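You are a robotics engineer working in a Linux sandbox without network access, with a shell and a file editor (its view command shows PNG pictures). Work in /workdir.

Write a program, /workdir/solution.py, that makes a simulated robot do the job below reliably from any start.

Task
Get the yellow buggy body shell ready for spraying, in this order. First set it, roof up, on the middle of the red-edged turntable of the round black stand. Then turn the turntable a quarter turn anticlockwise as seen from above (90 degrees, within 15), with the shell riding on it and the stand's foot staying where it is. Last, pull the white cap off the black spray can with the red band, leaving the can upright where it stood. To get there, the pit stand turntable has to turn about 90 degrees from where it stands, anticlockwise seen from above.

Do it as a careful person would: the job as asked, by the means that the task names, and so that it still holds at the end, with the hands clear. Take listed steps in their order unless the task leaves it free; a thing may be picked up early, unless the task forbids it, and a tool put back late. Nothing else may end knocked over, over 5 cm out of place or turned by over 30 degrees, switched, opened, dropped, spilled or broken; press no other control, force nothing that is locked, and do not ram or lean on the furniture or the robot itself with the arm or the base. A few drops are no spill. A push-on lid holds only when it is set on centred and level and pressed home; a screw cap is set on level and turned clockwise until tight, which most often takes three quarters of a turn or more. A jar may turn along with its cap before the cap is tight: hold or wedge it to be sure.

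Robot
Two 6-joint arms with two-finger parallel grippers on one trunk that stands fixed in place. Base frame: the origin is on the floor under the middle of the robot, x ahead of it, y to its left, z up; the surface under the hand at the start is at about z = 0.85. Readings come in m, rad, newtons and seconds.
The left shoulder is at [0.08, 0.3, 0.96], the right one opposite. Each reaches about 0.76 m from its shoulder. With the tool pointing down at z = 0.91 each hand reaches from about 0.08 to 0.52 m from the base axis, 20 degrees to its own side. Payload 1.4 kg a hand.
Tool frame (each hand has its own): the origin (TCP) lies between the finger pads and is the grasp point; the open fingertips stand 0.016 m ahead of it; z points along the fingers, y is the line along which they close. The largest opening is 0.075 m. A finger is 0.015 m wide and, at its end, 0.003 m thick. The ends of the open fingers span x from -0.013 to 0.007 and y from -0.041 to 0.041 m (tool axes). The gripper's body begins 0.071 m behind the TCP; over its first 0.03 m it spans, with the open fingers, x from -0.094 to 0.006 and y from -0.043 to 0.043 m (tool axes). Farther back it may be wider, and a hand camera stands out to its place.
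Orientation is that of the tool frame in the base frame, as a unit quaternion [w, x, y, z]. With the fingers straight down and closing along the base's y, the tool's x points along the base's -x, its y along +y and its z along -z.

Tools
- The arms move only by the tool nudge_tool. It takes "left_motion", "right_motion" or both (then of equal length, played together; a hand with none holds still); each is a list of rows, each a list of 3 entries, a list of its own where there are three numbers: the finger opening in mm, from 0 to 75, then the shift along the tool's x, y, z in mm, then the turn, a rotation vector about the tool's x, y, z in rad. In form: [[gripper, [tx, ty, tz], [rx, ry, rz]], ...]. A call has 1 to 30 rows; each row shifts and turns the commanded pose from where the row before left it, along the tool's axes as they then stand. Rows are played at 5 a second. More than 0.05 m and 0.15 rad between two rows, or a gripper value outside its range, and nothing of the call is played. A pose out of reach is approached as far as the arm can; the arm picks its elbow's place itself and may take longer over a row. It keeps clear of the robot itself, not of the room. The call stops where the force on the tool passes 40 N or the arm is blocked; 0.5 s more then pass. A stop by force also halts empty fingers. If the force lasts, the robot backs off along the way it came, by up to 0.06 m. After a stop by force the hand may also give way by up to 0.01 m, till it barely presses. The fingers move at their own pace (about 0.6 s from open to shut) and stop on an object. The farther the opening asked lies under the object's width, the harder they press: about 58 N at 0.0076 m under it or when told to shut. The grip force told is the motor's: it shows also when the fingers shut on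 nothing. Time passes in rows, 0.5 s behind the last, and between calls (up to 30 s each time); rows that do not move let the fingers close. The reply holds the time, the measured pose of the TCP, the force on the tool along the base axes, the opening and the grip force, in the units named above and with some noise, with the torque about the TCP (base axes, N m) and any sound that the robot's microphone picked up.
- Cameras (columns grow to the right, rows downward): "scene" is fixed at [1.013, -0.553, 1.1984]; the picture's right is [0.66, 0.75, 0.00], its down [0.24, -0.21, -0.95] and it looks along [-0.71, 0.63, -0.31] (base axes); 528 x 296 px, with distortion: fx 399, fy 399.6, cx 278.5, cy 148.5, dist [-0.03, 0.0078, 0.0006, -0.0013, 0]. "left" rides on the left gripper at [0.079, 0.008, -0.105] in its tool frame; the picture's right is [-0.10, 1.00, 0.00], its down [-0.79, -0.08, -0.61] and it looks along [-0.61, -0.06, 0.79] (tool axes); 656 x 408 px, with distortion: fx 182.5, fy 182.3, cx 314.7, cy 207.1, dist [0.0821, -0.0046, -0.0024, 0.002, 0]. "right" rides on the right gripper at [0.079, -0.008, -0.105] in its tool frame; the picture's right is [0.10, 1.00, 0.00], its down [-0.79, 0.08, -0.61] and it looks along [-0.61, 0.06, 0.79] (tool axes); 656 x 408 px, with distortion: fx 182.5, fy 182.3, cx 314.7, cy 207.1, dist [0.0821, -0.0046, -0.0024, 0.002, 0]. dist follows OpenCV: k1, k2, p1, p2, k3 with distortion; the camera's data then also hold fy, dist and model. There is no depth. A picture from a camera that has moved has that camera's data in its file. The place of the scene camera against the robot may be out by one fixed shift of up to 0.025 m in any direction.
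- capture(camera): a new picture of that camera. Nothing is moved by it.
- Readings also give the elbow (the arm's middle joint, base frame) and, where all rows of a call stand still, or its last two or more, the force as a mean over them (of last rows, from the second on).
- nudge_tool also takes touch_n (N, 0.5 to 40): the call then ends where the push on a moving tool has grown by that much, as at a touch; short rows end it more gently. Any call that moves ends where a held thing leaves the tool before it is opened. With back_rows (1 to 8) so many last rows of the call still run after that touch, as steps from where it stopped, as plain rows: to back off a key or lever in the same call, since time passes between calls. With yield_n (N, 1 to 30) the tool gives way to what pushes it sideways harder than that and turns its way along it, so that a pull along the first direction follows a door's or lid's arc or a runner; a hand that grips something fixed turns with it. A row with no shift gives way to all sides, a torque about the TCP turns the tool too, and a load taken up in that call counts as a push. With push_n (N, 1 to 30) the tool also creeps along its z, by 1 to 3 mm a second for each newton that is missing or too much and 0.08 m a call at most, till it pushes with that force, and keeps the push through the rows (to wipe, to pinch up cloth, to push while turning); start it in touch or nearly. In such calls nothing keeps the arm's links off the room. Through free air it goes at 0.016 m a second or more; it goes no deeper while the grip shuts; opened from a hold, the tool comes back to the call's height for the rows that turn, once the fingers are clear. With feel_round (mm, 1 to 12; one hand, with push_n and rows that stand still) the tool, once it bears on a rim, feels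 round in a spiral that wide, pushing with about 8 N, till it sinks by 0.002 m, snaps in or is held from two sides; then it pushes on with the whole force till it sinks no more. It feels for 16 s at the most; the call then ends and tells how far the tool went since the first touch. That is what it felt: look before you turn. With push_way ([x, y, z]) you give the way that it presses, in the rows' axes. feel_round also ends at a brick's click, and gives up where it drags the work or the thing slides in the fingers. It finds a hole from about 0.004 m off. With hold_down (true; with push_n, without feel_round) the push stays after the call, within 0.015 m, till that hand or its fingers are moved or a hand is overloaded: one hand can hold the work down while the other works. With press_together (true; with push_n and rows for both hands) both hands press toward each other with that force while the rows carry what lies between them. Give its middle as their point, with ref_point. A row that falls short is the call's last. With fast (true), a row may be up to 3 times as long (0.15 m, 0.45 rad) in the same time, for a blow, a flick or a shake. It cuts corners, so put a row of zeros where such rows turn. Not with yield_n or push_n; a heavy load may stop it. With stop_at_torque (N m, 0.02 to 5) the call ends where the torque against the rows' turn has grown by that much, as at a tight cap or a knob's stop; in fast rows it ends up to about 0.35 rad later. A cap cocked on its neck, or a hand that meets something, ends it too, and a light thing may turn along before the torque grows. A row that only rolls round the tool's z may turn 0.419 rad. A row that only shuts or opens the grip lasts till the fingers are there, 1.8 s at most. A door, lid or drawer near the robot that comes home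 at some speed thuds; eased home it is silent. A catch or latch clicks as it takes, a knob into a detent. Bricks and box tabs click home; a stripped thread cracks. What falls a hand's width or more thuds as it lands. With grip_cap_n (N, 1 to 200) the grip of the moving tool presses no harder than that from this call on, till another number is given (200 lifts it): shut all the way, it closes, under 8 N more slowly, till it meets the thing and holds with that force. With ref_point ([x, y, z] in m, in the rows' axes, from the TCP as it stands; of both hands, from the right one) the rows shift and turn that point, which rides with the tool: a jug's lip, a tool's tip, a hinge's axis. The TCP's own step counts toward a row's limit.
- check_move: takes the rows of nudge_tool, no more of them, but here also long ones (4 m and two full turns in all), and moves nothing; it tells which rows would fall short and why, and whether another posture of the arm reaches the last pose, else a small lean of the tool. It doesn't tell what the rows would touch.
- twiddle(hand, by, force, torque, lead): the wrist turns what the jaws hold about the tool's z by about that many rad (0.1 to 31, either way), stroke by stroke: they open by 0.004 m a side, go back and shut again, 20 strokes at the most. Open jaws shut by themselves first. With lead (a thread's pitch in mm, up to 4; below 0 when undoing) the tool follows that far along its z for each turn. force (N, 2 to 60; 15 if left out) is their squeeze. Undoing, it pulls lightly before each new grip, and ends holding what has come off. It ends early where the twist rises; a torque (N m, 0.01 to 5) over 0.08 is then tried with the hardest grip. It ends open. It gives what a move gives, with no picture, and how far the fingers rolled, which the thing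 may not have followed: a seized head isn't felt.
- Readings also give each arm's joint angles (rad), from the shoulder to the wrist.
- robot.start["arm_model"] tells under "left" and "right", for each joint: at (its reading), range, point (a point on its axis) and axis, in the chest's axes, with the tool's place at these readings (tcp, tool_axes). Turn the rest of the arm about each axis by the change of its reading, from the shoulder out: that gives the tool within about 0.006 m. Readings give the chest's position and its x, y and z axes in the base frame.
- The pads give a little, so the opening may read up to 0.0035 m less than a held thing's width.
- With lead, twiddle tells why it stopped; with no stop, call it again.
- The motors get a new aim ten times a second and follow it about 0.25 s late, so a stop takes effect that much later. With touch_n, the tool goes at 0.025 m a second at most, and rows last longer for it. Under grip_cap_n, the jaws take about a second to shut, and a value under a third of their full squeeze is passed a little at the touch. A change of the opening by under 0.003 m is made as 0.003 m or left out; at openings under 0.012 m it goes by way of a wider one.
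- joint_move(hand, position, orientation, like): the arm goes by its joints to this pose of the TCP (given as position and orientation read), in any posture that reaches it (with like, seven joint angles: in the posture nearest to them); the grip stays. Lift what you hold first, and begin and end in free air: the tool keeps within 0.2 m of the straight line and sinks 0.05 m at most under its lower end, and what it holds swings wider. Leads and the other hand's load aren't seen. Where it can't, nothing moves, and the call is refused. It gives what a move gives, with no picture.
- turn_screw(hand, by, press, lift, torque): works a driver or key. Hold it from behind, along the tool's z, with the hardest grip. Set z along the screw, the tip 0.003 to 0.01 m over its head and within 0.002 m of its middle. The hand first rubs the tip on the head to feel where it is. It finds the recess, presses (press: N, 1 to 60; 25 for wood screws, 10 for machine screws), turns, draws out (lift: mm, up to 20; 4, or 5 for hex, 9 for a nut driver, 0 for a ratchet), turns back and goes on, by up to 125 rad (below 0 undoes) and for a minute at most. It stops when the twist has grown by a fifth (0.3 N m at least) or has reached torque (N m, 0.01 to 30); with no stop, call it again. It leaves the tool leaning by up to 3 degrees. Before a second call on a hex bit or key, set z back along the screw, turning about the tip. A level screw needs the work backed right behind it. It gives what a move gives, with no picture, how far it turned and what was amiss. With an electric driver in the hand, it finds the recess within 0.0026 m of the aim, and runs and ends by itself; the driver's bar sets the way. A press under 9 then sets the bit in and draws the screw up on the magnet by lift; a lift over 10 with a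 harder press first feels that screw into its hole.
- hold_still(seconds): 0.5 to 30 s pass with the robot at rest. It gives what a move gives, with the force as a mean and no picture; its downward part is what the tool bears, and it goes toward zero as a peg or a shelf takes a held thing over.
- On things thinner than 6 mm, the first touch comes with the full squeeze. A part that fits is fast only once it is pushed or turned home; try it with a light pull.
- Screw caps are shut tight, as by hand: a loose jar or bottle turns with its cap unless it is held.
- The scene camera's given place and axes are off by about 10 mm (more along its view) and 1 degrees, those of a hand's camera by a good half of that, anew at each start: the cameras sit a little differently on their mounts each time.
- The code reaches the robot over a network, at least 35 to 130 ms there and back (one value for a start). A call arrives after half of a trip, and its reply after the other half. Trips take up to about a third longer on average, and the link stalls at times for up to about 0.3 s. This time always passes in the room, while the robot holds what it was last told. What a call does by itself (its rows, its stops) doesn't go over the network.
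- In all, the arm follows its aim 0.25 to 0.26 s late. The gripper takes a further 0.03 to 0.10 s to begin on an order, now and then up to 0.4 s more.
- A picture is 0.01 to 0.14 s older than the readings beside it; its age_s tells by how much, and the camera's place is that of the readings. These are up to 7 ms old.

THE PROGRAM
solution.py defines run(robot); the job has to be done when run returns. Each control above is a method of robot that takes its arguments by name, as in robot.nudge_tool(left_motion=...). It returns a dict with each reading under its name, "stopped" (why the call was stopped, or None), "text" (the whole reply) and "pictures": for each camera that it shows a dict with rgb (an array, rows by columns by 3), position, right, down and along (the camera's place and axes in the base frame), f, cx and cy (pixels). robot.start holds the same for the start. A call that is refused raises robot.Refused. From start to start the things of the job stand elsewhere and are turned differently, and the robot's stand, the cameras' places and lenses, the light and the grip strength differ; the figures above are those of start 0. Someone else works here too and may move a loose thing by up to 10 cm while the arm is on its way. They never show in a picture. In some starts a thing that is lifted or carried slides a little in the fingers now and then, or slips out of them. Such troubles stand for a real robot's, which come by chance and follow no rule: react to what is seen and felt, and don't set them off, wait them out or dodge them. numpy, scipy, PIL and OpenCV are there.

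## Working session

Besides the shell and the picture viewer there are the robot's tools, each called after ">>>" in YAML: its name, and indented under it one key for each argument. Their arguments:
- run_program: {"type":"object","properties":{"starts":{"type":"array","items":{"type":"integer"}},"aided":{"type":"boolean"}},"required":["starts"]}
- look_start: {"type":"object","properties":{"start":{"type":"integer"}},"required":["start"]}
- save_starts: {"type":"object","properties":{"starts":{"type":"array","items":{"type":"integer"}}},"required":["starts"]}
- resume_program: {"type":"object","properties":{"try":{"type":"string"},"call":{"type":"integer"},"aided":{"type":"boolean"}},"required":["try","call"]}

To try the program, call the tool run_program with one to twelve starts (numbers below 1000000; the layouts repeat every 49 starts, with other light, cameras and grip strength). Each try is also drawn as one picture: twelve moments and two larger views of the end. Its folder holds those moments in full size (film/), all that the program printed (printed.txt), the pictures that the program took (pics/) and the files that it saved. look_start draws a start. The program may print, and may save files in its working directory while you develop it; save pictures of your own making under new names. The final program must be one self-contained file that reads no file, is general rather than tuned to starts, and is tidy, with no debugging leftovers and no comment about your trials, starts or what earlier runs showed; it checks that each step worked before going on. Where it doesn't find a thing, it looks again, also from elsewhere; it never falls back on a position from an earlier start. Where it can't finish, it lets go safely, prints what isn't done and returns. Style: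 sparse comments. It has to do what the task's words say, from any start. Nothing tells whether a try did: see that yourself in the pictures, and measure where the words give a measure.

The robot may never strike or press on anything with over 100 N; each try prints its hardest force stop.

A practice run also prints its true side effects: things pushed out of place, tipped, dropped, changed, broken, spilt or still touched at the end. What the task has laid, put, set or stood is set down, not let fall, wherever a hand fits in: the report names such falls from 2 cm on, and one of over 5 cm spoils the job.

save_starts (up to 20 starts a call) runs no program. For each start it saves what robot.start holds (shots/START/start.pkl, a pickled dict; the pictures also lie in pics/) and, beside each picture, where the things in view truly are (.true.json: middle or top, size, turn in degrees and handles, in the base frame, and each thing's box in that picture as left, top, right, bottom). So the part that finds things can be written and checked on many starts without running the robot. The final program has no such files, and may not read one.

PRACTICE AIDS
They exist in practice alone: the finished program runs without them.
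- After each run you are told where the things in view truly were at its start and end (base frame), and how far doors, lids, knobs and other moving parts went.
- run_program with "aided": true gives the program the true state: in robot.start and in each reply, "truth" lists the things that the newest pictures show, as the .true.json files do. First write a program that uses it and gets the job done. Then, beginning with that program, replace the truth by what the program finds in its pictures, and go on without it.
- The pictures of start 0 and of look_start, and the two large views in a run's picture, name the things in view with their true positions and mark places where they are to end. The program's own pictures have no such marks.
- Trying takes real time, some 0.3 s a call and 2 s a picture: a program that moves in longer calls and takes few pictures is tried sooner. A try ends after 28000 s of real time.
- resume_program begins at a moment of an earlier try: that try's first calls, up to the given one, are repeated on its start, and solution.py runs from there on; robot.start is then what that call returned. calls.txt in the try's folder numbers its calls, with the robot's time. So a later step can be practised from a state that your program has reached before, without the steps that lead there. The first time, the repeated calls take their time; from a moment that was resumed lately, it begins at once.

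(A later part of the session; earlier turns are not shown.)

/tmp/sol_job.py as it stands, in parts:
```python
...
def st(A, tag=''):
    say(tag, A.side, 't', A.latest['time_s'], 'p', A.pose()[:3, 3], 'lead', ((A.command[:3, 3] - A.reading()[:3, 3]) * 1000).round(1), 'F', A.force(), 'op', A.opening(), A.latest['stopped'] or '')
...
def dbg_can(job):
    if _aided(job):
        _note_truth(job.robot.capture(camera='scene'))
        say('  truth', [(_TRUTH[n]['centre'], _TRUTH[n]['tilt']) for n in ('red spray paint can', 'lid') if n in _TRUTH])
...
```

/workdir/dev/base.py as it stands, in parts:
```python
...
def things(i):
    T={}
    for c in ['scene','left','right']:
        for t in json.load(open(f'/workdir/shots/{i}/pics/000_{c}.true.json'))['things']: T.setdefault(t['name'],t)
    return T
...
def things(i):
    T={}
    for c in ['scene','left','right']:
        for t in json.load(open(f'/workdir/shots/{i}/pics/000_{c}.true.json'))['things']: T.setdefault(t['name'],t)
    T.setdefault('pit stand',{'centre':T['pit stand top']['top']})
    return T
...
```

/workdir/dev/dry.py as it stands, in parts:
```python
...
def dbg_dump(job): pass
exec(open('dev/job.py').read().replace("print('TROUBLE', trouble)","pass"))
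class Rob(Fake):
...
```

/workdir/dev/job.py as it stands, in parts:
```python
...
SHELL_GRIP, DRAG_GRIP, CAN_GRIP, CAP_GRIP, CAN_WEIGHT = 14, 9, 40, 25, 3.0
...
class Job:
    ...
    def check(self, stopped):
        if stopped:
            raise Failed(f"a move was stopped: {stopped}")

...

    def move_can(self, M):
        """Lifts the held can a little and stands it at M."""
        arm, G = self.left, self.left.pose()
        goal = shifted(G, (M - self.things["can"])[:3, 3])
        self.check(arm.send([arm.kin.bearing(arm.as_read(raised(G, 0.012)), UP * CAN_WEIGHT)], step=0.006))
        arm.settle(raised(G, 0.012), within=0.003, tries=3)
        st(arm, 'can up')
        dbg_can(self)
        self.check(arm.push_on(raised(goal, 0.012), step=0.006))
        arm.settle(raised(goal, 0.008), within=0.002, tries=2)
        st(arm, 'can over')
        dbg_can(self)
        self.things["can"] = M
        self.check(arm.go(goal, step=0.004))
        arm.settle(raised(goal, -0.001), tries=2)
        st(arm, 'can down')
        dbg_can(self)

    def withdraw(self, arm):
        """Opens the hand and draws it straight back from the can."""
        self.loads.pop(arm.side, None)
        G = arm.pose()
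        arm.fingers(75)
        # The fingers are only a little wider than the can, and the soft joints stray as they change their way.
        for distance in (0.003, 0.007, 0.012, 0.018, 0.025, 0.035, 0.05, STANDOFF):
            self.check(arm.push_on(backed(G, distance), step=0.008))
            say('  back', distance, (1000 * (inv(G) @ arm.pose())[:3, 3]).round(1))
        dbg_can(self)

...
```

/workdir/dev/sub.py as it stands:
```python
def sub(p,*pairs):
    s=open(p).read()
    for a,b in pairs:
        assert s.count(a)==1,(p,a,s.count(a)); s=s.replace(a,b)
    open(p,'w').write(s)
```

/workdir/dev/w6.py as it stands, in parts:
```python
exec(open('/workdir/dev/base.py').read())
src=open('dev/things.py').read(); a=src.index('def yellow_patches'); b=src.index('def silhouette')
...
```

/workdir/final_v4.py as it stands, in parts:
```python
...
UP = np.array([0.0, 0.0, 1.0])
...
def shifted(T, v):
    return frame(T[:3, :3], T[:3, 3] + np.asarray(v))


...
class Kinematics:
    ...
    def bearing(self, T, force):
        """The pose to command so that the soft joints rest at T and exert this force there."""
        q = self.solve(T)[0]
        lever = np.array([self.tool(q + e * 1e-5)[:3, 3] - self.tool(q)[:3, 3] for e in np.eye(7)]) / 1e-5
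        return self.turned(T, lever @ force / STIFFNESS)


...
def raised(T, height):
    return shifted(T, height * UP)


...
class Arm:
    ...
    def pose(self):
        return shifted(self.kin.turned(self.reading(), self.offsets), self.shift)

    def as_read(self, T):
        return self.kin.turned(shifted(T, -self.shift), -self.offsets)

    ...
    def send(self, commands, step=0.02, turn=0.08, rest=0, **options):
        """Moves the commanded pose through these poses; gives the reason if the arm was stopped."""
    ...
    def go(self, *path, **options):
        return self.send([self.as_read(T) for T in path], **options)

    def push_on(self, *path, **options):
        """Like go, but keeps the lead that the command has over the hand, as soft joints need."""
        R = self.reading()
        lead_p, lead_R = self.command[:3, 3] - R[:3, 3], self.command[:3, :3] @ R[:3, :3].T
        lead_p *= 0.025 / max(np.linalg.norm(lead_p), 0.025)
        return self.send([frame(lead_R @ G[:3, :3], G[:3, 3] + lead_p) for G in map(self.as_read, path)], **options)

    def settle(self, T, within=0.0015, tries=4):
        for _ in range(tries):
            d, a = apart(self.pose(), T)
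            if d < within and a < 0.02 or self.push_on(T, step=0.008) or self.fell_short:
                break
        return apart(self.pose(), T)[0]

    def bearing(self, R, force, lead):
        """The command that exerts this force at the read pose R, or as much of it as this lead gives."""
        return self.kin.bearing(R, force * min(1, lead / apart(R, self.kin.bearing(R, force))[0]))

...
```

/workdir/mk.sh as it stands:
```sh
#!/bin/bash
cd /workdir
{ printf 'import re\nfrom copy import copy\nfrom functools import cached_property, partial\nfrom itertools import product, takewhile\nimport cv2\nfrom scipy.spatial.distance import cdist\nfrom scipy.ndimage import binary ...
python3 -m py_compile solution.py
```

>>> run_program:
  starts: [3074,3083]
  aided: true

```text
start 3074: the program ran to its end; ended at 316 s after 189 calls; force stops 0; side effects: none; picture: runs/088_start3074/film.png
truly, at the start (base frame, m): buggy body shell middle [0.479, -0.268, 0.872], turned -153.0 degrees; pit stand top top [0.57, -0.05, 0.902], turned -90.0 degrees; pit stand turntable middle [0.57, -0.05, 0.897], turned to -0.0 degrees (shut 0.0, open 360.0); red spray paint can middle [0.574, 0.246, 0.939], turned 116.0 degrees; lid middle [0.574, 0.246, 1.023], turned 116.0 degrees; pit stand middle [0.57, -0.05, 0.871], turned -90.0 degrees; kitchen scale middle [0.79, 0.24, 0.859], turned -90.0 degrees; pliers middle [0.688, 0.008, 0.858], turned -84.0 degrees; ribbed front wheel middle [0.74, -0.5, 0.877], turned 0.0 degrees; front suspension arm middle [0.738, -0.463, 0.875], turned to -0.1 degrees (shut -2.0, open 11.0); tie rod middle [0.755, -0.468, 0.877], slid to -0.0 (shut -0.007, open 0.007); front suspension arm middle [0.736, -0.386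, 0.875], turned to -0.1 degrees (shut -2.0, open 11.0); ribbed front wheel middle [0.738, -0.352, 0.877], turned -3.0 degrees; steering bellcrank middle [0.765, -0.434, 0.872], turned to -0.0 degrees (shut -25.0, open 25.0); steering bellcrank middle [0.764, -0.414, 0.872], turned to -0.0 degrees (shut -25.0, open 25.0)
truly, at the end (base frame, m): buggy body shell middle [0.578, -0.058, 0.924], turned 50.0 degrees; pit stand top top [0.57, -0.05, 0.902], turned 1.0 degrees; pit stand turntable middle [0.57, -0.05, 0.897], turned to 90.9 degrees (shut 0.0, open 360.0); red spray paint can middle [0.572, 0.242, 0.939], turned 113.0 degrees; lid middle [0.445, 0.059, 0.876], turned 60.0 degrees
truly, parts that move: pit stand turntable turns from 0 (shut) to 360 (open) degrees: -0 at the start, -0.5 to 90.9 on the way, 90.9 at the end; front suspension arm turns from -2 (shut) to 11 (open) degrees: -0.1 at the start, -0.1 to -0.1 on the way, -0.1 at the end; tie rod slides from -7 (shut) to 7 (open) mm: -0 at the start, -0 to -0 on the way, -0 at the end; front suspension arm turns from -2 (shut) to 11 (open) degrees: -0.1 at the start, -0.1 to -0.1 on the way, -0.1 at the end; steering bellcrank turns from -25 (shut) to 25 (open) degrees: -0 at the start, -0 to -0 on the way, -0 at the end; steering bellcrank turns from -25 (shut) to 25 (open) degrees: -0 at the start, -0 to -0 on the way, -0 at the end; kitchen scale tare button slides from 0 (shut) to 2 (open) mm: -0 at the start, -0 to -0 on the way, -0 at the end; servo tester switch slides from 0 (shut) to 8 (open) mm: 0 at the start, 0 to 0 on the way, 0 at the end

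start 3083: the program ran to its end; ended at 386 s after 208 calls; force stops 0; side effects: none; picture: runs/088_start3083/film.png
truly, at the start (base frame, m): buggy body shell middle [0.556, -0.329, 0.872], turned 82.0 degrees; pit stand top top [0.62, -0.05, 0.902], turned -90.0 degrees; pit stand turntable middle [0.62, -0.05, 0.897], turned to -0.0 degrees (shut 0.0, open 360.0); red spray paint can middle [0.568, 0.268, 0.939], turned 179.0 degrees; lid middle [0.568, 0.268, 1.023], turned 179.0 degrees
truly, at the end (base frame, m): buggy body shell middle [0.614, -0.044, 0.924], turned -125.0 degrees; pit stand top top [0.62, -0.05, 0.902], turned 8.0 degrees; pit stand turntable middle [0.62, -0.05, 0.897], turned to 97.7 degrees (shut 0.0, open 360.0); red spray paint can middle [0.564, 0.261, 0.939], turned 178.0 degrees; lid middle [0.5, 0.104, 0.876], turned 144.0 degrees
truly, parts that move: pit stand turntable turns from 0 (shut) to 360 (open) degrees: -0 at the start, -0.2 to 97.7 on the way, 97.7 at the end; servo tester switch slides from 0 (shut) to 8 (open) mm: 0 at the start, 0 to 0 on the way, 0 at the end; servo tester knob turns from -70 (shut) to 70 (open) degrees: -0 at the start, -0 to -0 on the way, -0 at the end; front suspension arm turns from -2 (shut) to 11 (open) degrees: -0.1 at the start, -0.1 to -0.1 on the way, -0.1 at the end; steering bellcrank turns from -25 (shut) to 25 (open) degrees: -0 at the start, -0 to -0 on the way, -0 at the end; steering bellcrank turns from -25 (shut) to 25 (open) degrees: -0 at the start, -0 to -0 on the way, -0 at the end; kitchen scale tare button slides from 0 (shut) to 2 (open) mm: -0 at the start, -0 to -0 on the way, -0 at the end; steering bellcrank turns from -25 (shut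) to 25 (open) degrees: -0 at the start, -0 to -0 on the way, -0 at the end
Trying again: the shell is no longer where it was seen
```

```bash
cd /workdir && cp final_v4.py solution.py && for k in 3074 3083; do echo == $k; sed -n '/the cap is not off/,$p' runs/088_start$k/log.txt | grep -A1 "can up\|can over\|can down\|back 0.08" | grep -v '^--' | cut -c1-150; done; awk '$2>265 && $2<325 {printf "%s:%s:%s ", $1,$2,substr($4,1,1)}' runs/087_start3074/calls.txt; ls runs/087_start3074/pics | grep png | tail -9 | tr '\n' ' '
```

```text
== 3074
can up left t 165.5 p [0.5713 0.2468 0.9667] lead [ 6.   0.7 31.2] F [ 0.4  0.4 -2.1] op 0.0652 
  truth [([0.573, 0.246, 0.944], 1), ([0.574, 0.246, 1.027], 1)]
can over left t 169.8 p [0.5125 0.203  0.9685] lead [ 2.6 -3.9 25.5] F [ 3.8  0.9 -1.1] op 0.0652 
  truth [([0.514, 0.204, 0.939], 0), ([0.514, 0.204, 1.023], 0)]
can down left t 174.1 p [0.5134 0.2023 0.9668] lead [ -1.5  -1.7 -18.8] F [-5.6  1.8  5.9] op 0.0652 
  truth [([0.515, 0.203, 0.94], 1), ([0.515, 0.202, 1.023], 1)]
  back 0.08 [ -1.2  -0.2 -79.5]
  truth [([0.514, 0.204, 0.939], 0), ([0.514, 0.204, 1.023], 0)]
can up left t 269.8 p [0.5133 0.2083 0.9702] lead [ 6.5  0.1 27.1] F [ 1.5  0.3 -0.9] op 0.0656 
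  truth [([0.514, 0.203, 0.947], 1), ([0.445, 0.059, 0.876], 0)]
can over left t 274.8 p [0.5718 0.2483 0.966 ] lead [ 8.2  3.  26.9] F [-6.5 -0.8 -3.2] op 0.0656 
  truth [([0.573, 0.242, 0.943], 1), ([0.445, 0.059, 0.876], 0)]
can down left t 279.1 p [0.5717 0.2479 0.9615] lead [ 3.5  4.5 -3.9] F [-2.2 -0.7  3.4] op 0.0656 
  truth [([0.572, 0.242, 0.94], 0), ([0.445, 0.059, 0.876], 0)]
  back 0.08 [ -2.    0.6 -81.3]
  truth [([0.572, 0.242, 0.939], 0), ([0.445, 0.059, 0.876], 0)]
== 3083
can up left t 192.1 p [0.5539 0.2649 0.9658] lead [ 5.1  0.2 32.3] F [ 1.2 -1.  -3.4] op 0.0655 
  truth [([0.567, 0.268, 0.942], 1), ([0.569, 0.269, 1.026], 1)]
can over left t 197.1 p [0.4784 0.235  0.9641] lead [ 7.6 -0.  29.6] F [-4.6  2.2 -4.2] op 0.0655 
  truth [([0.491, 0.239, 0.94], 1), ([0.493, 0.239, 1.023], 1)]
can down left t 201.4 p [0.4798 0.2342 0.9622] lead [ 3.7  1.1 -4.8] F [-6.8  0.1  5. ] op 0.0655 
  truth [([0.493, 0.238, 0.94], 1), ([0.494, 0.237, 1.023], 1)]
  back 0.08 [ -0.2   0.7 -80.9]
  truth [([0.491, 0.239, 0.939], 0), ([0.491, 0.239, 1.023], 0)]
can up left t 299.6 p [0.4809 0.2373 0.9699] lead [ 6.1 -0.1 27. ] F [-0.2 -0.3 -2.7] op 0.0654 
  truth [([0.491, 0.239, 0.947], 0), ([0.5, 0.104, 0.876], 0)]
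can over left t 304.6 p [0.5556 0.2653 0.9657] lead [ 7.7  3.8 26.5] F [-2.8 -1.4 -3.9] op 0.0654 
  truth [([0.566, 0.261, 0.944], 1), ([0.5, 0.104, 0.876], 0)]
can down left t 308.0 p [0.555  0.2647 0.96  ] lead [2.3 1.9 0.1] F [-0.5 -0.8  2.1] op 0.0654 
  truth [([0.566, 0.261, 0.94], 1), ([0.5, 0.104, 0.876], 0)]
  back 0.08 [  0.4   0.9 -80.3]
  truth [([0.564, 0.261, 0.939], 0), ([0.5, 0.104, 0.876], 0)]
149:269.3:n 150:271.2:n 151:272.1:n 152:272.9:n 153:273.8:n 154:277.0:n 155:278.2:n 156:279.5:n 157:281.1:n 158:282.6:n 159:283.4:n 160:284.5:n 161:286.0:n 162:287.5:n 163:288.5:n 164:289.4:n 165:290.4:n 166:291.5:n 167:292.6:n 168:294.0:n 169:297.7:n 170:303.4:n 171:303.5:c 172:309.7:n 173:313.2:n 174:313.4:c 175:318.6:n 176:318.8:c 177:322.1:n 178:322.2:c 179:323.5:n 180:323.6:c 141_left.png 170_right.png 205_right.png 208_left.png 210_left.png 213_left.png 215_left.png 245_right.png 247_right.png 
```

```bash
cd /workdir && cat > solution.py <<'E'
def run(robot):
    s = robot.start
    print('hand', s['left_position'], s['left_orientation'], s['left_opening'], s['left_force'], s['stopped'])
    for a in robot.capture(camera='scene')['truth']:
        if a['name'] == 'red spray paint can':
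            print('CAN', a['centre'], a['yaw'], a['tilt'])
E
```

```text
(no output)
```

>>> resume_program:
  try: "087_start3074"
  call: 159
  aided: true

```text
start 3074: the program ran to its end; ended at 284 s after 1 calls; force stops 0; side effects: paint is still touched; picture: runs/089_start3074/film.png
truly, at the start (base frame, m): buggy body shell middle [0.479, -0.268, 0.872], turned -153.0 degrees; pit stand top top [0.57, -0.05, 0.902], turned -90.0 degrees; pit stand turntable middle [0.57, -0.05, 0.897], turned to -0.0 degrees (shut 0.0, open 360.0); red spray paint can middle [0.574, 0.246, 0.939], turned 116.0 degrees; lid middle [0.574, 0.246, 1.023], turned 116.0 degrees; pit stand middle [0.57, -0.05, 0.871], turned -90.0 degrees; kitchen scale middle [0.79, 0.24, 0.859], turned -90.0 degrees; pliers middle [0.688, 0.008, 0.858], turned -84.0 degrees; ribbed front wheel middle [0.74, -0.5, 0.877], turned 0.0 degrees; front suspension arm middle [0.738, -0.463, 0.875], turned to -0.1 degrees (shut -2.0, open 11.0); tie rod middle [0.755, -0.468, 0.877], slid to -0.0 (shut -0.007, open 0.007); front suspension arm middle [0.736, -0.386, 0.875], turned to -0.1 degrees (shut -2.0, open 11.0); ribbed front wheel middle [0.738, -0.352, 0.877], turned -3.0 degrees; steering bellcrank middle [0.765, -0.434, 0.872], turned to -0.0 degrees (shut -25.0, open 25.0); steering bellcrank middle [0.764, -0.414, 0.872], turned to -0.0 degrees (shut -25.0, open 25.0)
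truly, at the end (base frame, m): buggy body shell middle [0.575, -0.06, 0.924], turned 48.0 degrees; pit stand top top [0.57, -0.05, 0.902], turned -2.0 degrees; pit stand turntable middle [0.57, -0.05, 0.897], turned to 88.1 degrees (shut 0.0, open 360.0); red spray paint can middle [0.57, 0.234, 0.942], turned 114.0 degrees; kitchen scale tare button middle [0.704, 0.185, 0.869], slid to -0.0 (shut 0.0, open 0.002); lid middle [0.443, 0.054, 0.876], turned 41.0 degrees; kitchen scale middle [0.79, 0.24, 0.859], turned -90.0 degrees; pliers middle [0.688, 0.008, 0.858], turned -84.0 degrees; pit stand middle [0.57, -0.05, 0.871], turned -90.0 degrees
truly, parts that move: pit stand turntable turns from 0 (shut) to 360 (open) degrees: -0 at the start, -1.2 to 88.1 on the way, 88.1 at the end; front suspension arm turns from -2 (shut) to 11 (open) degrees: -0.1 at the start, -0.1 to -0.1 on the way, -0.1 at the end; tie rod slides from -7 (shut) to 7 (open) mm: -0 at the start, -0 to -0 on the way, -0 at the end; front suspension arm turns from -2 (shut) to 11 (open) degrees: -0.1 at the start, -0.1 to -0.1 on the way, -0.1 at the end; steering bellcrank turns from -25 (shut) to 25 (open) degrees: -0 at the start, -0 to -0 on the way, -0 at the end; steering bellcrank turns from -25 (shut) to 25 (open) degrees: -0 at the start, -0 to -0 on the way, -0 at the end; servo tester switch slides from 0 (shut) to 8 (open) mm: 0 at the start, 0 to 0 on the way, 0 at the end; servo tester knob turns from -70 (shut) to 70 (open) degrees: -0 at the start, -0 to -0 on the way, -0 at the end
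hand [0.5751, 0.2394, 0.9847] [0.648, 0.272, 0.656, -0.274] 0.0664 [-3.5, -1.2, 5.0] None
CAN [0.57, 0.234, 0.942] 114.0 5
```

>>> resume_program:
  try: "087_start3074"
  call: 149
  aided: true

```text
start 3074: the program ran to its end; ended at 270 s after 1 calls; force stops 0; side effects: paint is still touched; picture: runs/090_start3074/film.png
truly, at the start (base frame, m): buggy body shell middle [0.479, -0.268, 0.872], turned -153.0 degrees; pit stand top top [0.57, -0.05, 0.902], turned -90.0 degrees; pit stand turntable middle [0.57, -0.05, 0.897], turned to -0.0 degrees (shut 0.0, open 360.0); red spray paint can middle [0.574, 0.246, 0.939], turned 116.0 degrees; lid middle [0.574, 0.246, 1.023], turned 116.0 degrees; pit stand middle [0.57, -0.05, 0.871], turned -90.0 degrees; kitchen scale middle [0.79, 0.24, 0.859], turned -90.0 degrees; pliers middle [0.688, 0.008, 0.858], turned -84.0 degrees; ribbed front wheel middle [0.74, -0.5, 0.877], turned 0.0 degrees; front suspension arm middle [0.738, -0.463, 0.875], turned to -0.1 degrees (shut -2.0, open 11.0); tie rod middle [0.755, -0.468, 0.877], slid to -0.0 (shut -0.007, open 0.007); front suspension arm middle [0.736, -0.386, 0.875], turned to -0.1 degrees (shut -2.0, open 11.0); ribbed front wheel middle [0.738, -0.352, 0.877], turned -3.0 degrees; steering bellcrank middle [0.765, -0.434, 0.872], turned to -0.0 degrees (shut -25.0, open 25.0); steering bellcrank middle [0.764, -0.414, 0.872], turned to -0.0 degrees (shut -25.0, open 25.0)
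truly, at the end (base frame, m): buggy body shell middle [0.575, -0.06, 0.924], turned 48.0 degrees; pit stand top top [0.57, -0.05, 0.902], turned -2.0 degrees; pit stand turntable middle [0.57, -0.05, 0.897], turned to 88.1 degrees (shut 0.0, open 360.0); red spray paint can middle [0.513, 0.201, 0.939], turned 116.0 degrees; lid middle [0.443, 0.054, 0.876], turned 41.0 degrees; kitchen scale tare button middle [0.704, 0.185, 0.869], slid to -0.0 (shut 0.0, open 0.002); pliers middle [0.688, 0.008, 0.858], turned -84.0 degrees; pit stand middle [0.57, -0.05, 0.871], turned -90.0 degrees; kitchen scale middle [0.79, 0.24, 0.859], turned -90.0 degrees
truly, parts that move: pit stand turntable turns from 0 (shut) to 360 (open) degrees: -0 at the start, -1.2 to 88.1 on the way, 88.1 at the end; front suspension arm turns from -2 (shut) to 11 (open) degrees: -0.1 at the start, -0.1 to -0.1 on the way, -0.1 at the end; tie rod slides from -7 (shut) to 7 (open) mm: -0 at the start, -0 to -0 on the way, -0 at the end; front suspension arm turns from -2 (shut) to 11 (open) degrees: -0.1 at the start, -0.1 to -0.1 on the way, -0.1 at the end; steering bellcrank turns from -25 (shut) to 25 (open) degrees: -0 at the start, -0 to -0 on the way, -0 at the end; steering bellcrank turns from -25 (shut) to 25 (open) degrees: -0 at the start, -0 to -0 on the way, -0 at the end; servo tester switch slides from 0 (shut) to 8 (open) mm: 0 at the start, 0 to 0 on the way, 0 at the end; servo tester knob turns from -70 (shut) to 70 (open) degrees: -0 at the start, -0 to -0 on the way, -0 at the end
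hand [0.511, 0.2034, 0.9595] [0.638, 0.267, 0.668, -0.275] 0.0656 [-1.3, 0.8, -0.2] None
CAN [0.513, 0.201, 0.939] 116.0 0
```

>>> resume_program:
  try: "087_start3074"
  call: 156
  aided: true

```text
start 3074: the program ran to its end; ended at 280 s after 1 calls; force stops 0; side effects: paint is still touched; picture: runs/091_start3074/film.png
truly, at the start (base frame, m): buggy body shell middle [0.479, -0.268, 0.872], turned -153.0 degrees; pit stand top top [0.57, -0.05, 0.902], turned -90.0 degrees; pit stand turntable middle [0.57, -0.05, 0.897], turned to -0.0 degrees (shut 0.0, open 360.0); red spray paint can middle [0.574, 0.246, 0.939], turned 116.0 degrees; lid middle [0.574, 0.246, 1.023], turned 116.0 degrees; pit stand middle [0.57, -0.05, 0.871], turned -90.0 degrees; kitchen scale middle [0.79, 0.24, 0.859], turned -90.0 degrees; pliers middle [0.688, 0.008, 0.858], turned -84.0 degrees; ribbed front wheel middle [0.74, -0.5, 0.877], turned 0.0 degrees; front suspension arm middle [0.738, -0.463, 0.875], turned to -0.1 degrees (shut -2.0, open 11.0); tie rod middle [0.755, -0.468, 0.877], slid to -0.0 (shut -0.007, open 0.007); front suspension arm middle [0.736, -0.386, 0.875], turned to -0.1 degrees (shut -2.0, open 11.0); ribbed front wheel middle [0.738, -0.352, 0.877], turned -3.0 degrees; steering bellcrank middle [0.765, -0.434, 0.872], turned to -0.0 degrees (shut -25.0, open 25.0); steering bellcrank middle [0.764, -0.414, 0.872], turned to -0.0 degrees (shut -25.0, open 25.0)
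truly, at the end (base frame, m): buggy body shell middle [0.575, -0.06, 0.924], turned 48.0 degrees; pit stand top top [0.57, -0.05, 0.902], turned -2.0 degrees; pit stand turntable middle [0.57, -0.05, 0.897], turned to 88.1 degrees (shut 0.0, open 360.0); red spray paint can middle [0.568, 0.235, 0.941], turned 113.0 degrees; kitchen scale tare button middle [0.704, 0.185, 0.869], slid to -0.0 (shut 0.0, open 0.002); lid middle [0.443, 0.054, 0.876], turned 41.0 degrees; kitchen scale middle [0.79, 0.24, 0.859], turned -90.0 degrees; pliers middle [0.688, 0.008, 0.858], turned -84.0 degrees; pit stand middle [0.57, -0.05, 0.871], turned -90.0 degrees
truly, parts that move: pit stand turntable turns from 0 (shut) to 360 (open) degrees: -0 at the start, -0 to 88.1 on the way, 88.1 at the end; front suspension arm turns from -2 (shut) to 11 (open) degrees: -0.1 at the start, -0.1 to -0.1 on the way, -0.1 at the end; tie rod slides from -7 (shut) to 7 (open) mm: -0 at the start, -0 to -0 on the way, -0 at the end; front suspension arm turns from -2 (shut) to 11 (open) degrees: -0.1 at the start, -0.1 to -0.1 on the way, -0.1 at the end; steering bellcrank turns from -25 (shut) to 25 (open) degrees: -0 at the start, -0 to -0 on the way, -0 at the end; steering bellcrank turns from -25 (shut) to 25 (open) degrees: -0 at the start, -0 to -0 on the way, -0 at the end; kitchen scale tare button slides from 0 (shut) to 2 (open) mm: -0 at the start, -0 to -0 on the way, -0 at the end
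hand [0.5729, 0.2416, 0.9852] [0.649, 0.279, 0.649, -0.282] 0.0664 [-5.7, -3.0, 5.1] None
CAN [0.568, 0.235, 0.941] 113.0 4
```

```bash
cd /workdir && cp final_v4.py solution.py && python3 - <<'E'
import sys; sys.path.insert(0,'dev')
from sub import sub
s=open('dev/job.py').read()
i=s.index('    def move_can'); j=s.index('    def withdraw')
print(s[i:j])
new='''    def lift_can(self, G):
        self.check(self.left.send([self.left.kin.bearing(self.left.as_read(raised(G, 0.012)), UP * CAN_WEIGHT)], step=0.006))
        self.left.settle(raised(G, 0.012), within=0.003, tries=3)
        st(self.left, 'can up')
        dbg_can(self)

    def move_can(self, M):
        """Lifts the held can a little and stands it at M."""
        arm, G = self.left, self.left.pose()
        goal = shifted(G, (M - self.things["can"])[:3, 3])
        self.lift_can(G)
        self.check(arm.push_on(raised(goal, 0.012), step=0.006))
        arm.settle(raised(goal, 0.008), within=0.002, tries=2)
        st(arm, 'can over')
        dbg_can(self)
        height = (arm.pose() - goal)[2, 3]
        # A can that has slid down in the fingers drags on the mat and leans; lifted again, it hangs straight.
        if height > 0.016:
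            goal = raised(goal, height - 0.002)
            self.lift_can(goal)
        self.things["can"] = M
        self.check(arm.go(goal, step=0.004))
        arm.settle(raised(goal, -0.001), tries=2)
        st(arm, 'can down')
        dbg_can(self)

'''
open('dev/job.py','w').write(s[:i]+new+s[j:])
E
./mk.sh job && python3 - <<'E'
import sys; sys.path.insert(0,'/workdir/dev')
from sub import sub
sub('/workdir/solution.py', ("""        self.lift_can(G)
        self.check(arm.push_on(raised(goal, 0.012)""", """        self.lift_can(G)
        goal = raised(goal, -0.024)
        self.check(arm.push_on(raised(goal, 0.012)"""))
E
```

```text
    def move_can(self, M):
        """Lifts the held can a little and stands it at M."""
        arm, G = self.left, self.left.pose()
        goal = shifted(G, (M - self.things["can"])[:3, 3])
        self.check(arm.send([arm.kin.bearing(arm.as_read(raised(G, 0.012)), UP * CAN_WEIGHT)], step=0.006))
        arm.settle(raised(G, 0.012), within=0.003, tries=3)
        st(arm, 'can up')
        dbg_can(self)
        self.check(arm.push_on(raised(goal, 0.012), step=0.006))
        arm.settle(raised(goal, 0.008), within=0.002, tries=2)
        st(arm, 'can over')
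        dbg_can(self)
        self.things["can"] = M
        self.check(arm.go(goal, step=0.004))
        arm.settle(raised(goal, -0.001), tries=2)
        st(arm, 'can down')
        dbg_can(self)
```

>>> run_program:
  starts: [3074,3049,3050]
  aided: true

```text
start 3074: the program ran to its end; ended at 336 s after 202 calls; force stops 0; side effects: none; picture: runs/092_start3074/film.png
truly, at the start (base frame, m): buggy body shell middle [0.479, -0.268, 0.872], turned -153.0 degrees; pit stand top top [0.57, -0.05, 0.902], turned -90.0 degrees; pit stand turntable middle [0.57, -0.05, 0.897], turned to -0.0 degrees (shut 0.0, open 360.0); red spray paint can middle [0.574, 0.246, 0.939], turned 116.0 degrees; lid middle [0.574, 0.246, 1.023], turned 116.0 degrees; pit stand middle [0.57, -0.05, 0.871], turned -90.0 degrees; kitchen scale middle [0.79, 0.24, 0.859], turned -90.0 degrees; pliers middle [0.688, 0.008, 0.858], turned -84.0 degrees; ribbed front wheel middle [0.74, -0.5, 0.877], turned 0.0 degrees; front suspension arm middle [0.738, -0.463, 0.875], turned to -0.1 degrees (shut -2.0, open 11.0); tie rod middle [0.755, -0.468, 0.877], slid to -0.0 (shut -0.007, open 0.007); front suspension arm middle [0.736, -0.386, 0.875], turned to -0.1 degrees (shut -2.0, open 11.0); ribbed front wheel middle [0.738, -0.352, 0.877], turned -3.0 degrees; steering bellcrank middle [0.765, -0.434, 0.872], turned to -0.0 degrees (shut -25.0, open 25.0); steering bellcrank middle [0.764, -0.414, 0.872], turned to -0.0 degrees (shut -25.0, open 25.0)
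truly, at the end (base frame, m): buggy body shell middle [0.578, -0.057, 0.924], turned 51.0 degrees; pit stand top top [0.57, -0.05, 0.902], turned 2.0 degrees; pit stand turntable middle [0.57, -0.05, 0.897], turned to 91.5 degrees (shut 0.0, open 360.0); red spray paint can middle [0.57, 0.244, 0.939], turned 114.0 degrees; lid middle [0.437, 0.056, 0.876], turned 58.0 degrees
truly, parts that move: pit stand turntable turns from 0 (shut) to 360 (open) degrees: -0 at the start, -0 to 91.5 on the way, 91.5 at the end; front suspension arm turns from -2 (shut) to 11 (open) degrees: -0.1 at the start, -0.1 to -0.1 on the way, -0.1 at the end; tie rod slides from -7 (shut) to 7 (open) mm: -0 at the start, -0 to -0 on the way, -0 at the end; front suspension arm turns from -2 (shut) to 11 (open) degrees: -0.1 at the start, -0.1 to -0.1 on the way, -0.1 at the end; steering bellcrank turns from -25 (shut) to 25 (open) degrees: -0 at the start, -0 to -0 on the way, -0 at the end; steering bellcrank turns from -25 (shut) to 25 (open) degrees: -0 at the start, -0 to -0 on the way, -0 at the end; kitchen scale tare button slides from 0 (shut) to 2 (open) mm: -0 at the start, -0 to -0 on the way, -0 at the end; servo tester switch slides from 0 (shut) to 8 (open) mm: 0 at the start, 0 to 0 on the way, 0 at the end

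start 3049: the program ran to its end; ended at 313 s after 206 calls; force stops 0; side effects: none; picture: runs/092_start3049/film.png
truly, at the start (base frame, m): buggy body shell middle [0.537, -0.189, 0.872], turned -92.0 degrees; pit stand top top [0.57, 0.0, 0.902], turned -90.0 degrees; pit stand turntable middle [0.57, 0.0, 0.897], turned to -0.0 degrees (shut 0.0, open 360.0); red spray paint can middle [0.602, 0.213, 0.939], turned 132.0 degrees; lid middle [0.602, 0.213, 1.023], turned 132.0 degrees; kitchen scale tare button middle [0.704, 0.235, 0.869], slid to -0.0 (shut 0.0, open 0.002); front suspension arm middle [0.736, -0.336, 0.875], turned to -0.1 degrees (shut -2.0, open 11.0); ribbed front wheel middle [0.738, -0.302, 0.877], turned -3.0 degrees; pit stand middle [0.57, 0.0, 0.871], turned -90.0 degrees; front suspension arm middle [0.738, -0.413, 0.875], turned to -0.1 degrees (shut -2.0, open 11.0); pliers middle [0.688, 0.058, 0.858], turned -84.0 degrees; steering bellcrank middle [0.764, -0.364, 0.872], turned to -0.0 degrees (shut -25.0, open 25.0); ribbed front wheel middle [0.74, -0.45, 0.877], turned 0.0 degrees; tie rod middle [0.755, -0.418, 0.877], slid to -0.0 (shut -0.007, open 0.007); steering bellcrank middle [0.765, -0.384, 0.872], turned to -0.0 degrees (shut -25.0, open 25.0); drag link middle [0.778, -0.392, 0.879], slid to -0.0 (shut -0.006, open 0.006)
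truly, at the end (base frame, m): buggy body shell middle [0.579, -0.01, 0.924], turned 48.0 degrees; pit stand top top [0.57, 0.0, 0.902], turned 0.0 degrees; pit stand turntable middle [0.57, 0.0, 0.897], turned to 89.7 degrees (shut 0.0, open 360.0); red spray paint can middle [0.601, 0.21, 0.939], turned 130.0 degrees; lid middle [0.463, -0.082, 0.876], turned 93.0 degrees
truly, parts that move: pit stand turntable turns from 0 (shut) to 360 (open) degrees: -0 at the start, -0 to 89.7 on the way, 89.7 at the end; kitchen scale tare button slides from 0 (shut) to 2 (open) mm: -0 at the start, -0 to -0 on the way, -0 at the end; front suspension arm turns from -2 (shut) to 11 (open) degrees: -0.1 at the start, -0.1 to -0.1 on the way, -0.1 at the end; front suspension arm turns from -2 (shut) to 11 (open) degrees: -0.1 at the start, -0.1 to -0.1 on the way, -0.1 at the end; steering bellcrank turns from -25 (shut) to 25 (open) degrees: -0 at the start, -0 to -0 on the way, -0 at the end; tie rod slides from -7 (shut) to 7 (open) mm: -0 at the start, -0 to -0 on the way, -0 at the end; steering bellcrank turns from -25 (shut) to 25 (open) degrees: -0 at the start, -0 to -0 on the way, -0 at the end; drag link slides from -6 (shut) to 6 (open) mm: -0 at the start, -0 to -0 on the way, -0 at the end

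start 3050: the program ran to its end; ended at 304 s after 197 calls; force stops 0; side effects: none; picture: runs/092_start3050/film.png
truly, at the start (base frame, m): buggy body shell middle [0.495, -0.169, 0.872], turned -100.0 degrees; pit stand top top [0.57, 0.0, 0.902], turned -90.0 degrees; pit stand turntable middle [0.57, 0.0, 0.897], turned to -0.0 degrees (shut 0.0, open 360.0); red spray paint can middle [0.615, 0.275, 0.939], turned -63.0 degrees; lid middle [0.615, 0.275, 1.023], turned -63.0 degrees; kitchen scale tare button middle [0.704, 0.235, 0.869], slid to -0.0 (shut 0.0, open 0.002); front suspension arm middle [0.736, -0.336, 0.875], turned to -0.1 degrees (shut -2.0, open 11.0); ribbed front wheel middle [0.738, -0.302, 0.877], turned -3.0 degrees; pit stand middle [0.57, 0.0, 0.871], turned -90.0 degrees; front suspension arm middle [0.738, -0.413, 0.875], turned to -0.1 degrees (shut -2.0, open 11.0); steering rack middle [0.752, -0.374, 0.87], slid to -0.0 (shut -0.007, open 0.007); pliers middle [0.688, 0.058, 0.858], turned -84.0 degrees; steering bellcrank middle [0.764, -0.364, 0.872], turned to -0.0 degrees (shut -25.0, open 25.0); ribbed front wheel middle [0.74, -0.45, 0.877], turned 0.0 degrees; tie rod middle [0.755, -0.418, 0.877], slid to -0.0 (shut -0.007, open 0.007); steering bellcrank middle [0.765, -0.384, 0.872], turned to -0.0 degrees (shut -25.0, open 25.0)
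truly, at the end (base frame, m): buggy body shell middle [0.579, -0.007, 0.924], turned 45.0 degrees; pit stand top top [0.57, 0.0, 0.902], turned -4.0 degrees; pit stand turntable middle [0.57, 0.0, 0.897], turned to 86.2 degrees (shut 0.0, open 360.0); red spray paint can middle [0.612, 0.273, 0.939], turned -64.0 degrees; lid middle [0.48, -0.115, 0.876], turned -110.0 degrees
truly, parts that move: pit stand turntable turns from 0 (shut) to 360 (open) degrees: -0 at the start, -0 to 86.2 on the way, 86.2 at the end; kitchen scale tare button slides from 0 (shut) to 2 (open) mm: -0 at the start, -0 to -0 on the way, -0 at the end; front suspension arm turns from -2 (shut) to 11 (open) degrees: -0.1 at the start, -0.1 to -0.1 on the way, -0.1 at the end; front suspension arm turns from -2 (shut) to 11 (open) degrees: -0.1 at the start, -0.1 to -0.1 on the way, -0.1 at the end; steering rack slides from -7 (shut) to 7 (open) mm: -0 at the start, -0 to -0 on the way, -0 at the end; steering bellcrank turns from -25 (shut) to 25 (open) degrees: -0 at the start, -0 to -0 on the way, -0 at the end; tie rod slides from -7 (shut) to 7 (open) mm: -0 at the start, -0 to -0 on the way, -0 at the end; steering bellcrank turns from -25 (shut) to 25 (open) degrees: -0 at the start, -0 to -0 on the way, -0 at the end
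```

```bash
cd /workdir && python3 mkfinal.py && cp solution.py final_v5.py && diff final_v4.py final_v5.py; for k in 3074 3049 3050; do echo == $k; sed -n '/the cap is not off/,$p' runs/092_start$k/log.txt | grep -A1 "can up\|can over\|can down\|back 0.08" | grep -v '^--' | paste - - | sed -E 's/left t [0-9.]+ p \[[^ ]+ +[^ ]+ +/z /; s/lead \[[^]]*\] //; s/op [0-9.]+//; s/\), \(.*//; s/back 0.08 \[[^]]*\]/back/' | cut -c1-110; done
```

```text
unused {'span'} in features
unused globals []
unused methods []
unused attrs []
lines 2279 longest 147 debug words []
2059a2060,2063
>     def lift_can(self, G):
>         self.check(self.left.send([self.left.kin.bearing(self.left.as_read(raised(G, 0.012)), UP * CAN_WEIGHT)], step=0.006))
>         self.left.settle(raised(G, 0.012), within=0.003, tries=3)
> 
2064,2065c2068
<         self.check(arm.send([arm.kin.bearing(arm.as_read(raised(G, 0.012)), UP * CAN_WEIGHT)], step=0.006))
<         arm.settle(raised(G, 0.012), within=0.003, tries=3)
---
>         self.lift_can(G)
2067a2071,2075
>         height = (arm.pose() - goal)[2, 3]
>         # A can that has slid down in the fingers drags on the mat and leans; lifted again, it hangs straight.
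>         if height > 0.016:
>             goal = raised(goal, height - 0.002)
>             self.lift_can(goal)
== 3074
can up z 0.9676] F [ 2.7 -0.2 -3. ]  	  truth [([0.573, 0.246, 0.943], 0
can over z 0.9631] F [-0.3  4.5  3.3]  	  truth [([0.523, 0.209, 0.941], 4
can up z 0.9679] F [ 0.   0.1 -2. ]  	  truth [([0.513, 0.202, 0.944], 1
can down z 0.9623] F [-4.4  0.5  4.6]  	  truth [([0.513, 0.201, 0.94], 1
  back	  truth [([0.512, 0.202, 0.939], 0
can up z 0.9688] F [ 1.4  0.9 -3.7]  	  truth [([0.512, 0.202, 0.945], 0
can over z 0.9616] F [-7.1 -3.9  6.2]  	  truth [([0.573, 0.232, 0.94], 1
can up z 0.9643] F [ 4.4  0.1 -4.7]  	  truth [([0.572, 0.243, 0.94], 1
can down z 0.9619] F [-6.8  0.4  4.1]  	  truth [([0.572, 0.243, 0.94], 1
  back	  truth [([0.57, 0.244, 0.939], 0
== 3049
can up z 0.9632] F [ 3.3  1.3 -2.3]  	  truth [([0.6, 0.213, 0.939], 0
can over z 0.9622] F [-0.9  0.7  2.8]  	  truth [([0.551, 0.204, 0.942], 5
can up z 0.9649] F [ 0.5  0.2 -3.2]  	  truth [([0.54, 0.198, 0.941], 1
can down z 0.9615] F [-7.7  1.3  4.4]  	  truth [([0.541, 0.198, 0.94], 1
  back	  truth [([0.539, 0.198, 0.939], 0
can up z 0.9694] F [ 4.   0.  -7.8]  	  truth [([0.538, 0.198, 0.947], 1
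can over z 0.959 ] F [-4.4 -1.9  6.5]  	  truth [([0.601, 0.203, 0.939], 0
can up z 0.9643] F [ 3.8  0.4 -4.7]  	  truth [([0.602, 0.209, 0.941], 1
can down z 0.9597] F [-10.2   0.6   3.7]  	  truth [([0.602, 0.21, 0.94], 0
  back	  truth [([0.601, 0.21, 0.939], 0
== 3050
can up z 0.9638] F [ 1.9  0.8 -2.2]  	  truth [([0.614, 0.275, 0.94], 1
can over z 0.9625] F [0.6 2.4 0.9]  	  truth [([0.518, 0.238, 0.941], 4
can up z 0.9685] F [ 0.3  0.1 -1.8]  	  truth [([0.51, 0.232, 0.945], 0
can down z 0.9611] F [-6.2 -0.3  4.9]  	  truth [([0.509, 0.231, 0.94], 0
  back	  truth [([0.509, 0.232, 0.939], 0
can up z 0.9768] F [ 1.5  0.2 -4.9]  	  truth [([0.512, 0.231, 0.953], 1
can over z 0.9617] F [-6.3 -2.5  6.1]  	  truth [([0.61, 0.265, 0.939], 0
can up z 0.9687] F [ 2.9 -0.5 -3.1]  	  truth [([0.613, 0.272, 0.945], 0
can down z 0.9619] F [-3.4  0.7  3.1]  	  truth [([0.612, 0.273, 0.939], 0
  back	  truth [([0.612, 0.273, 0.939], 0
```

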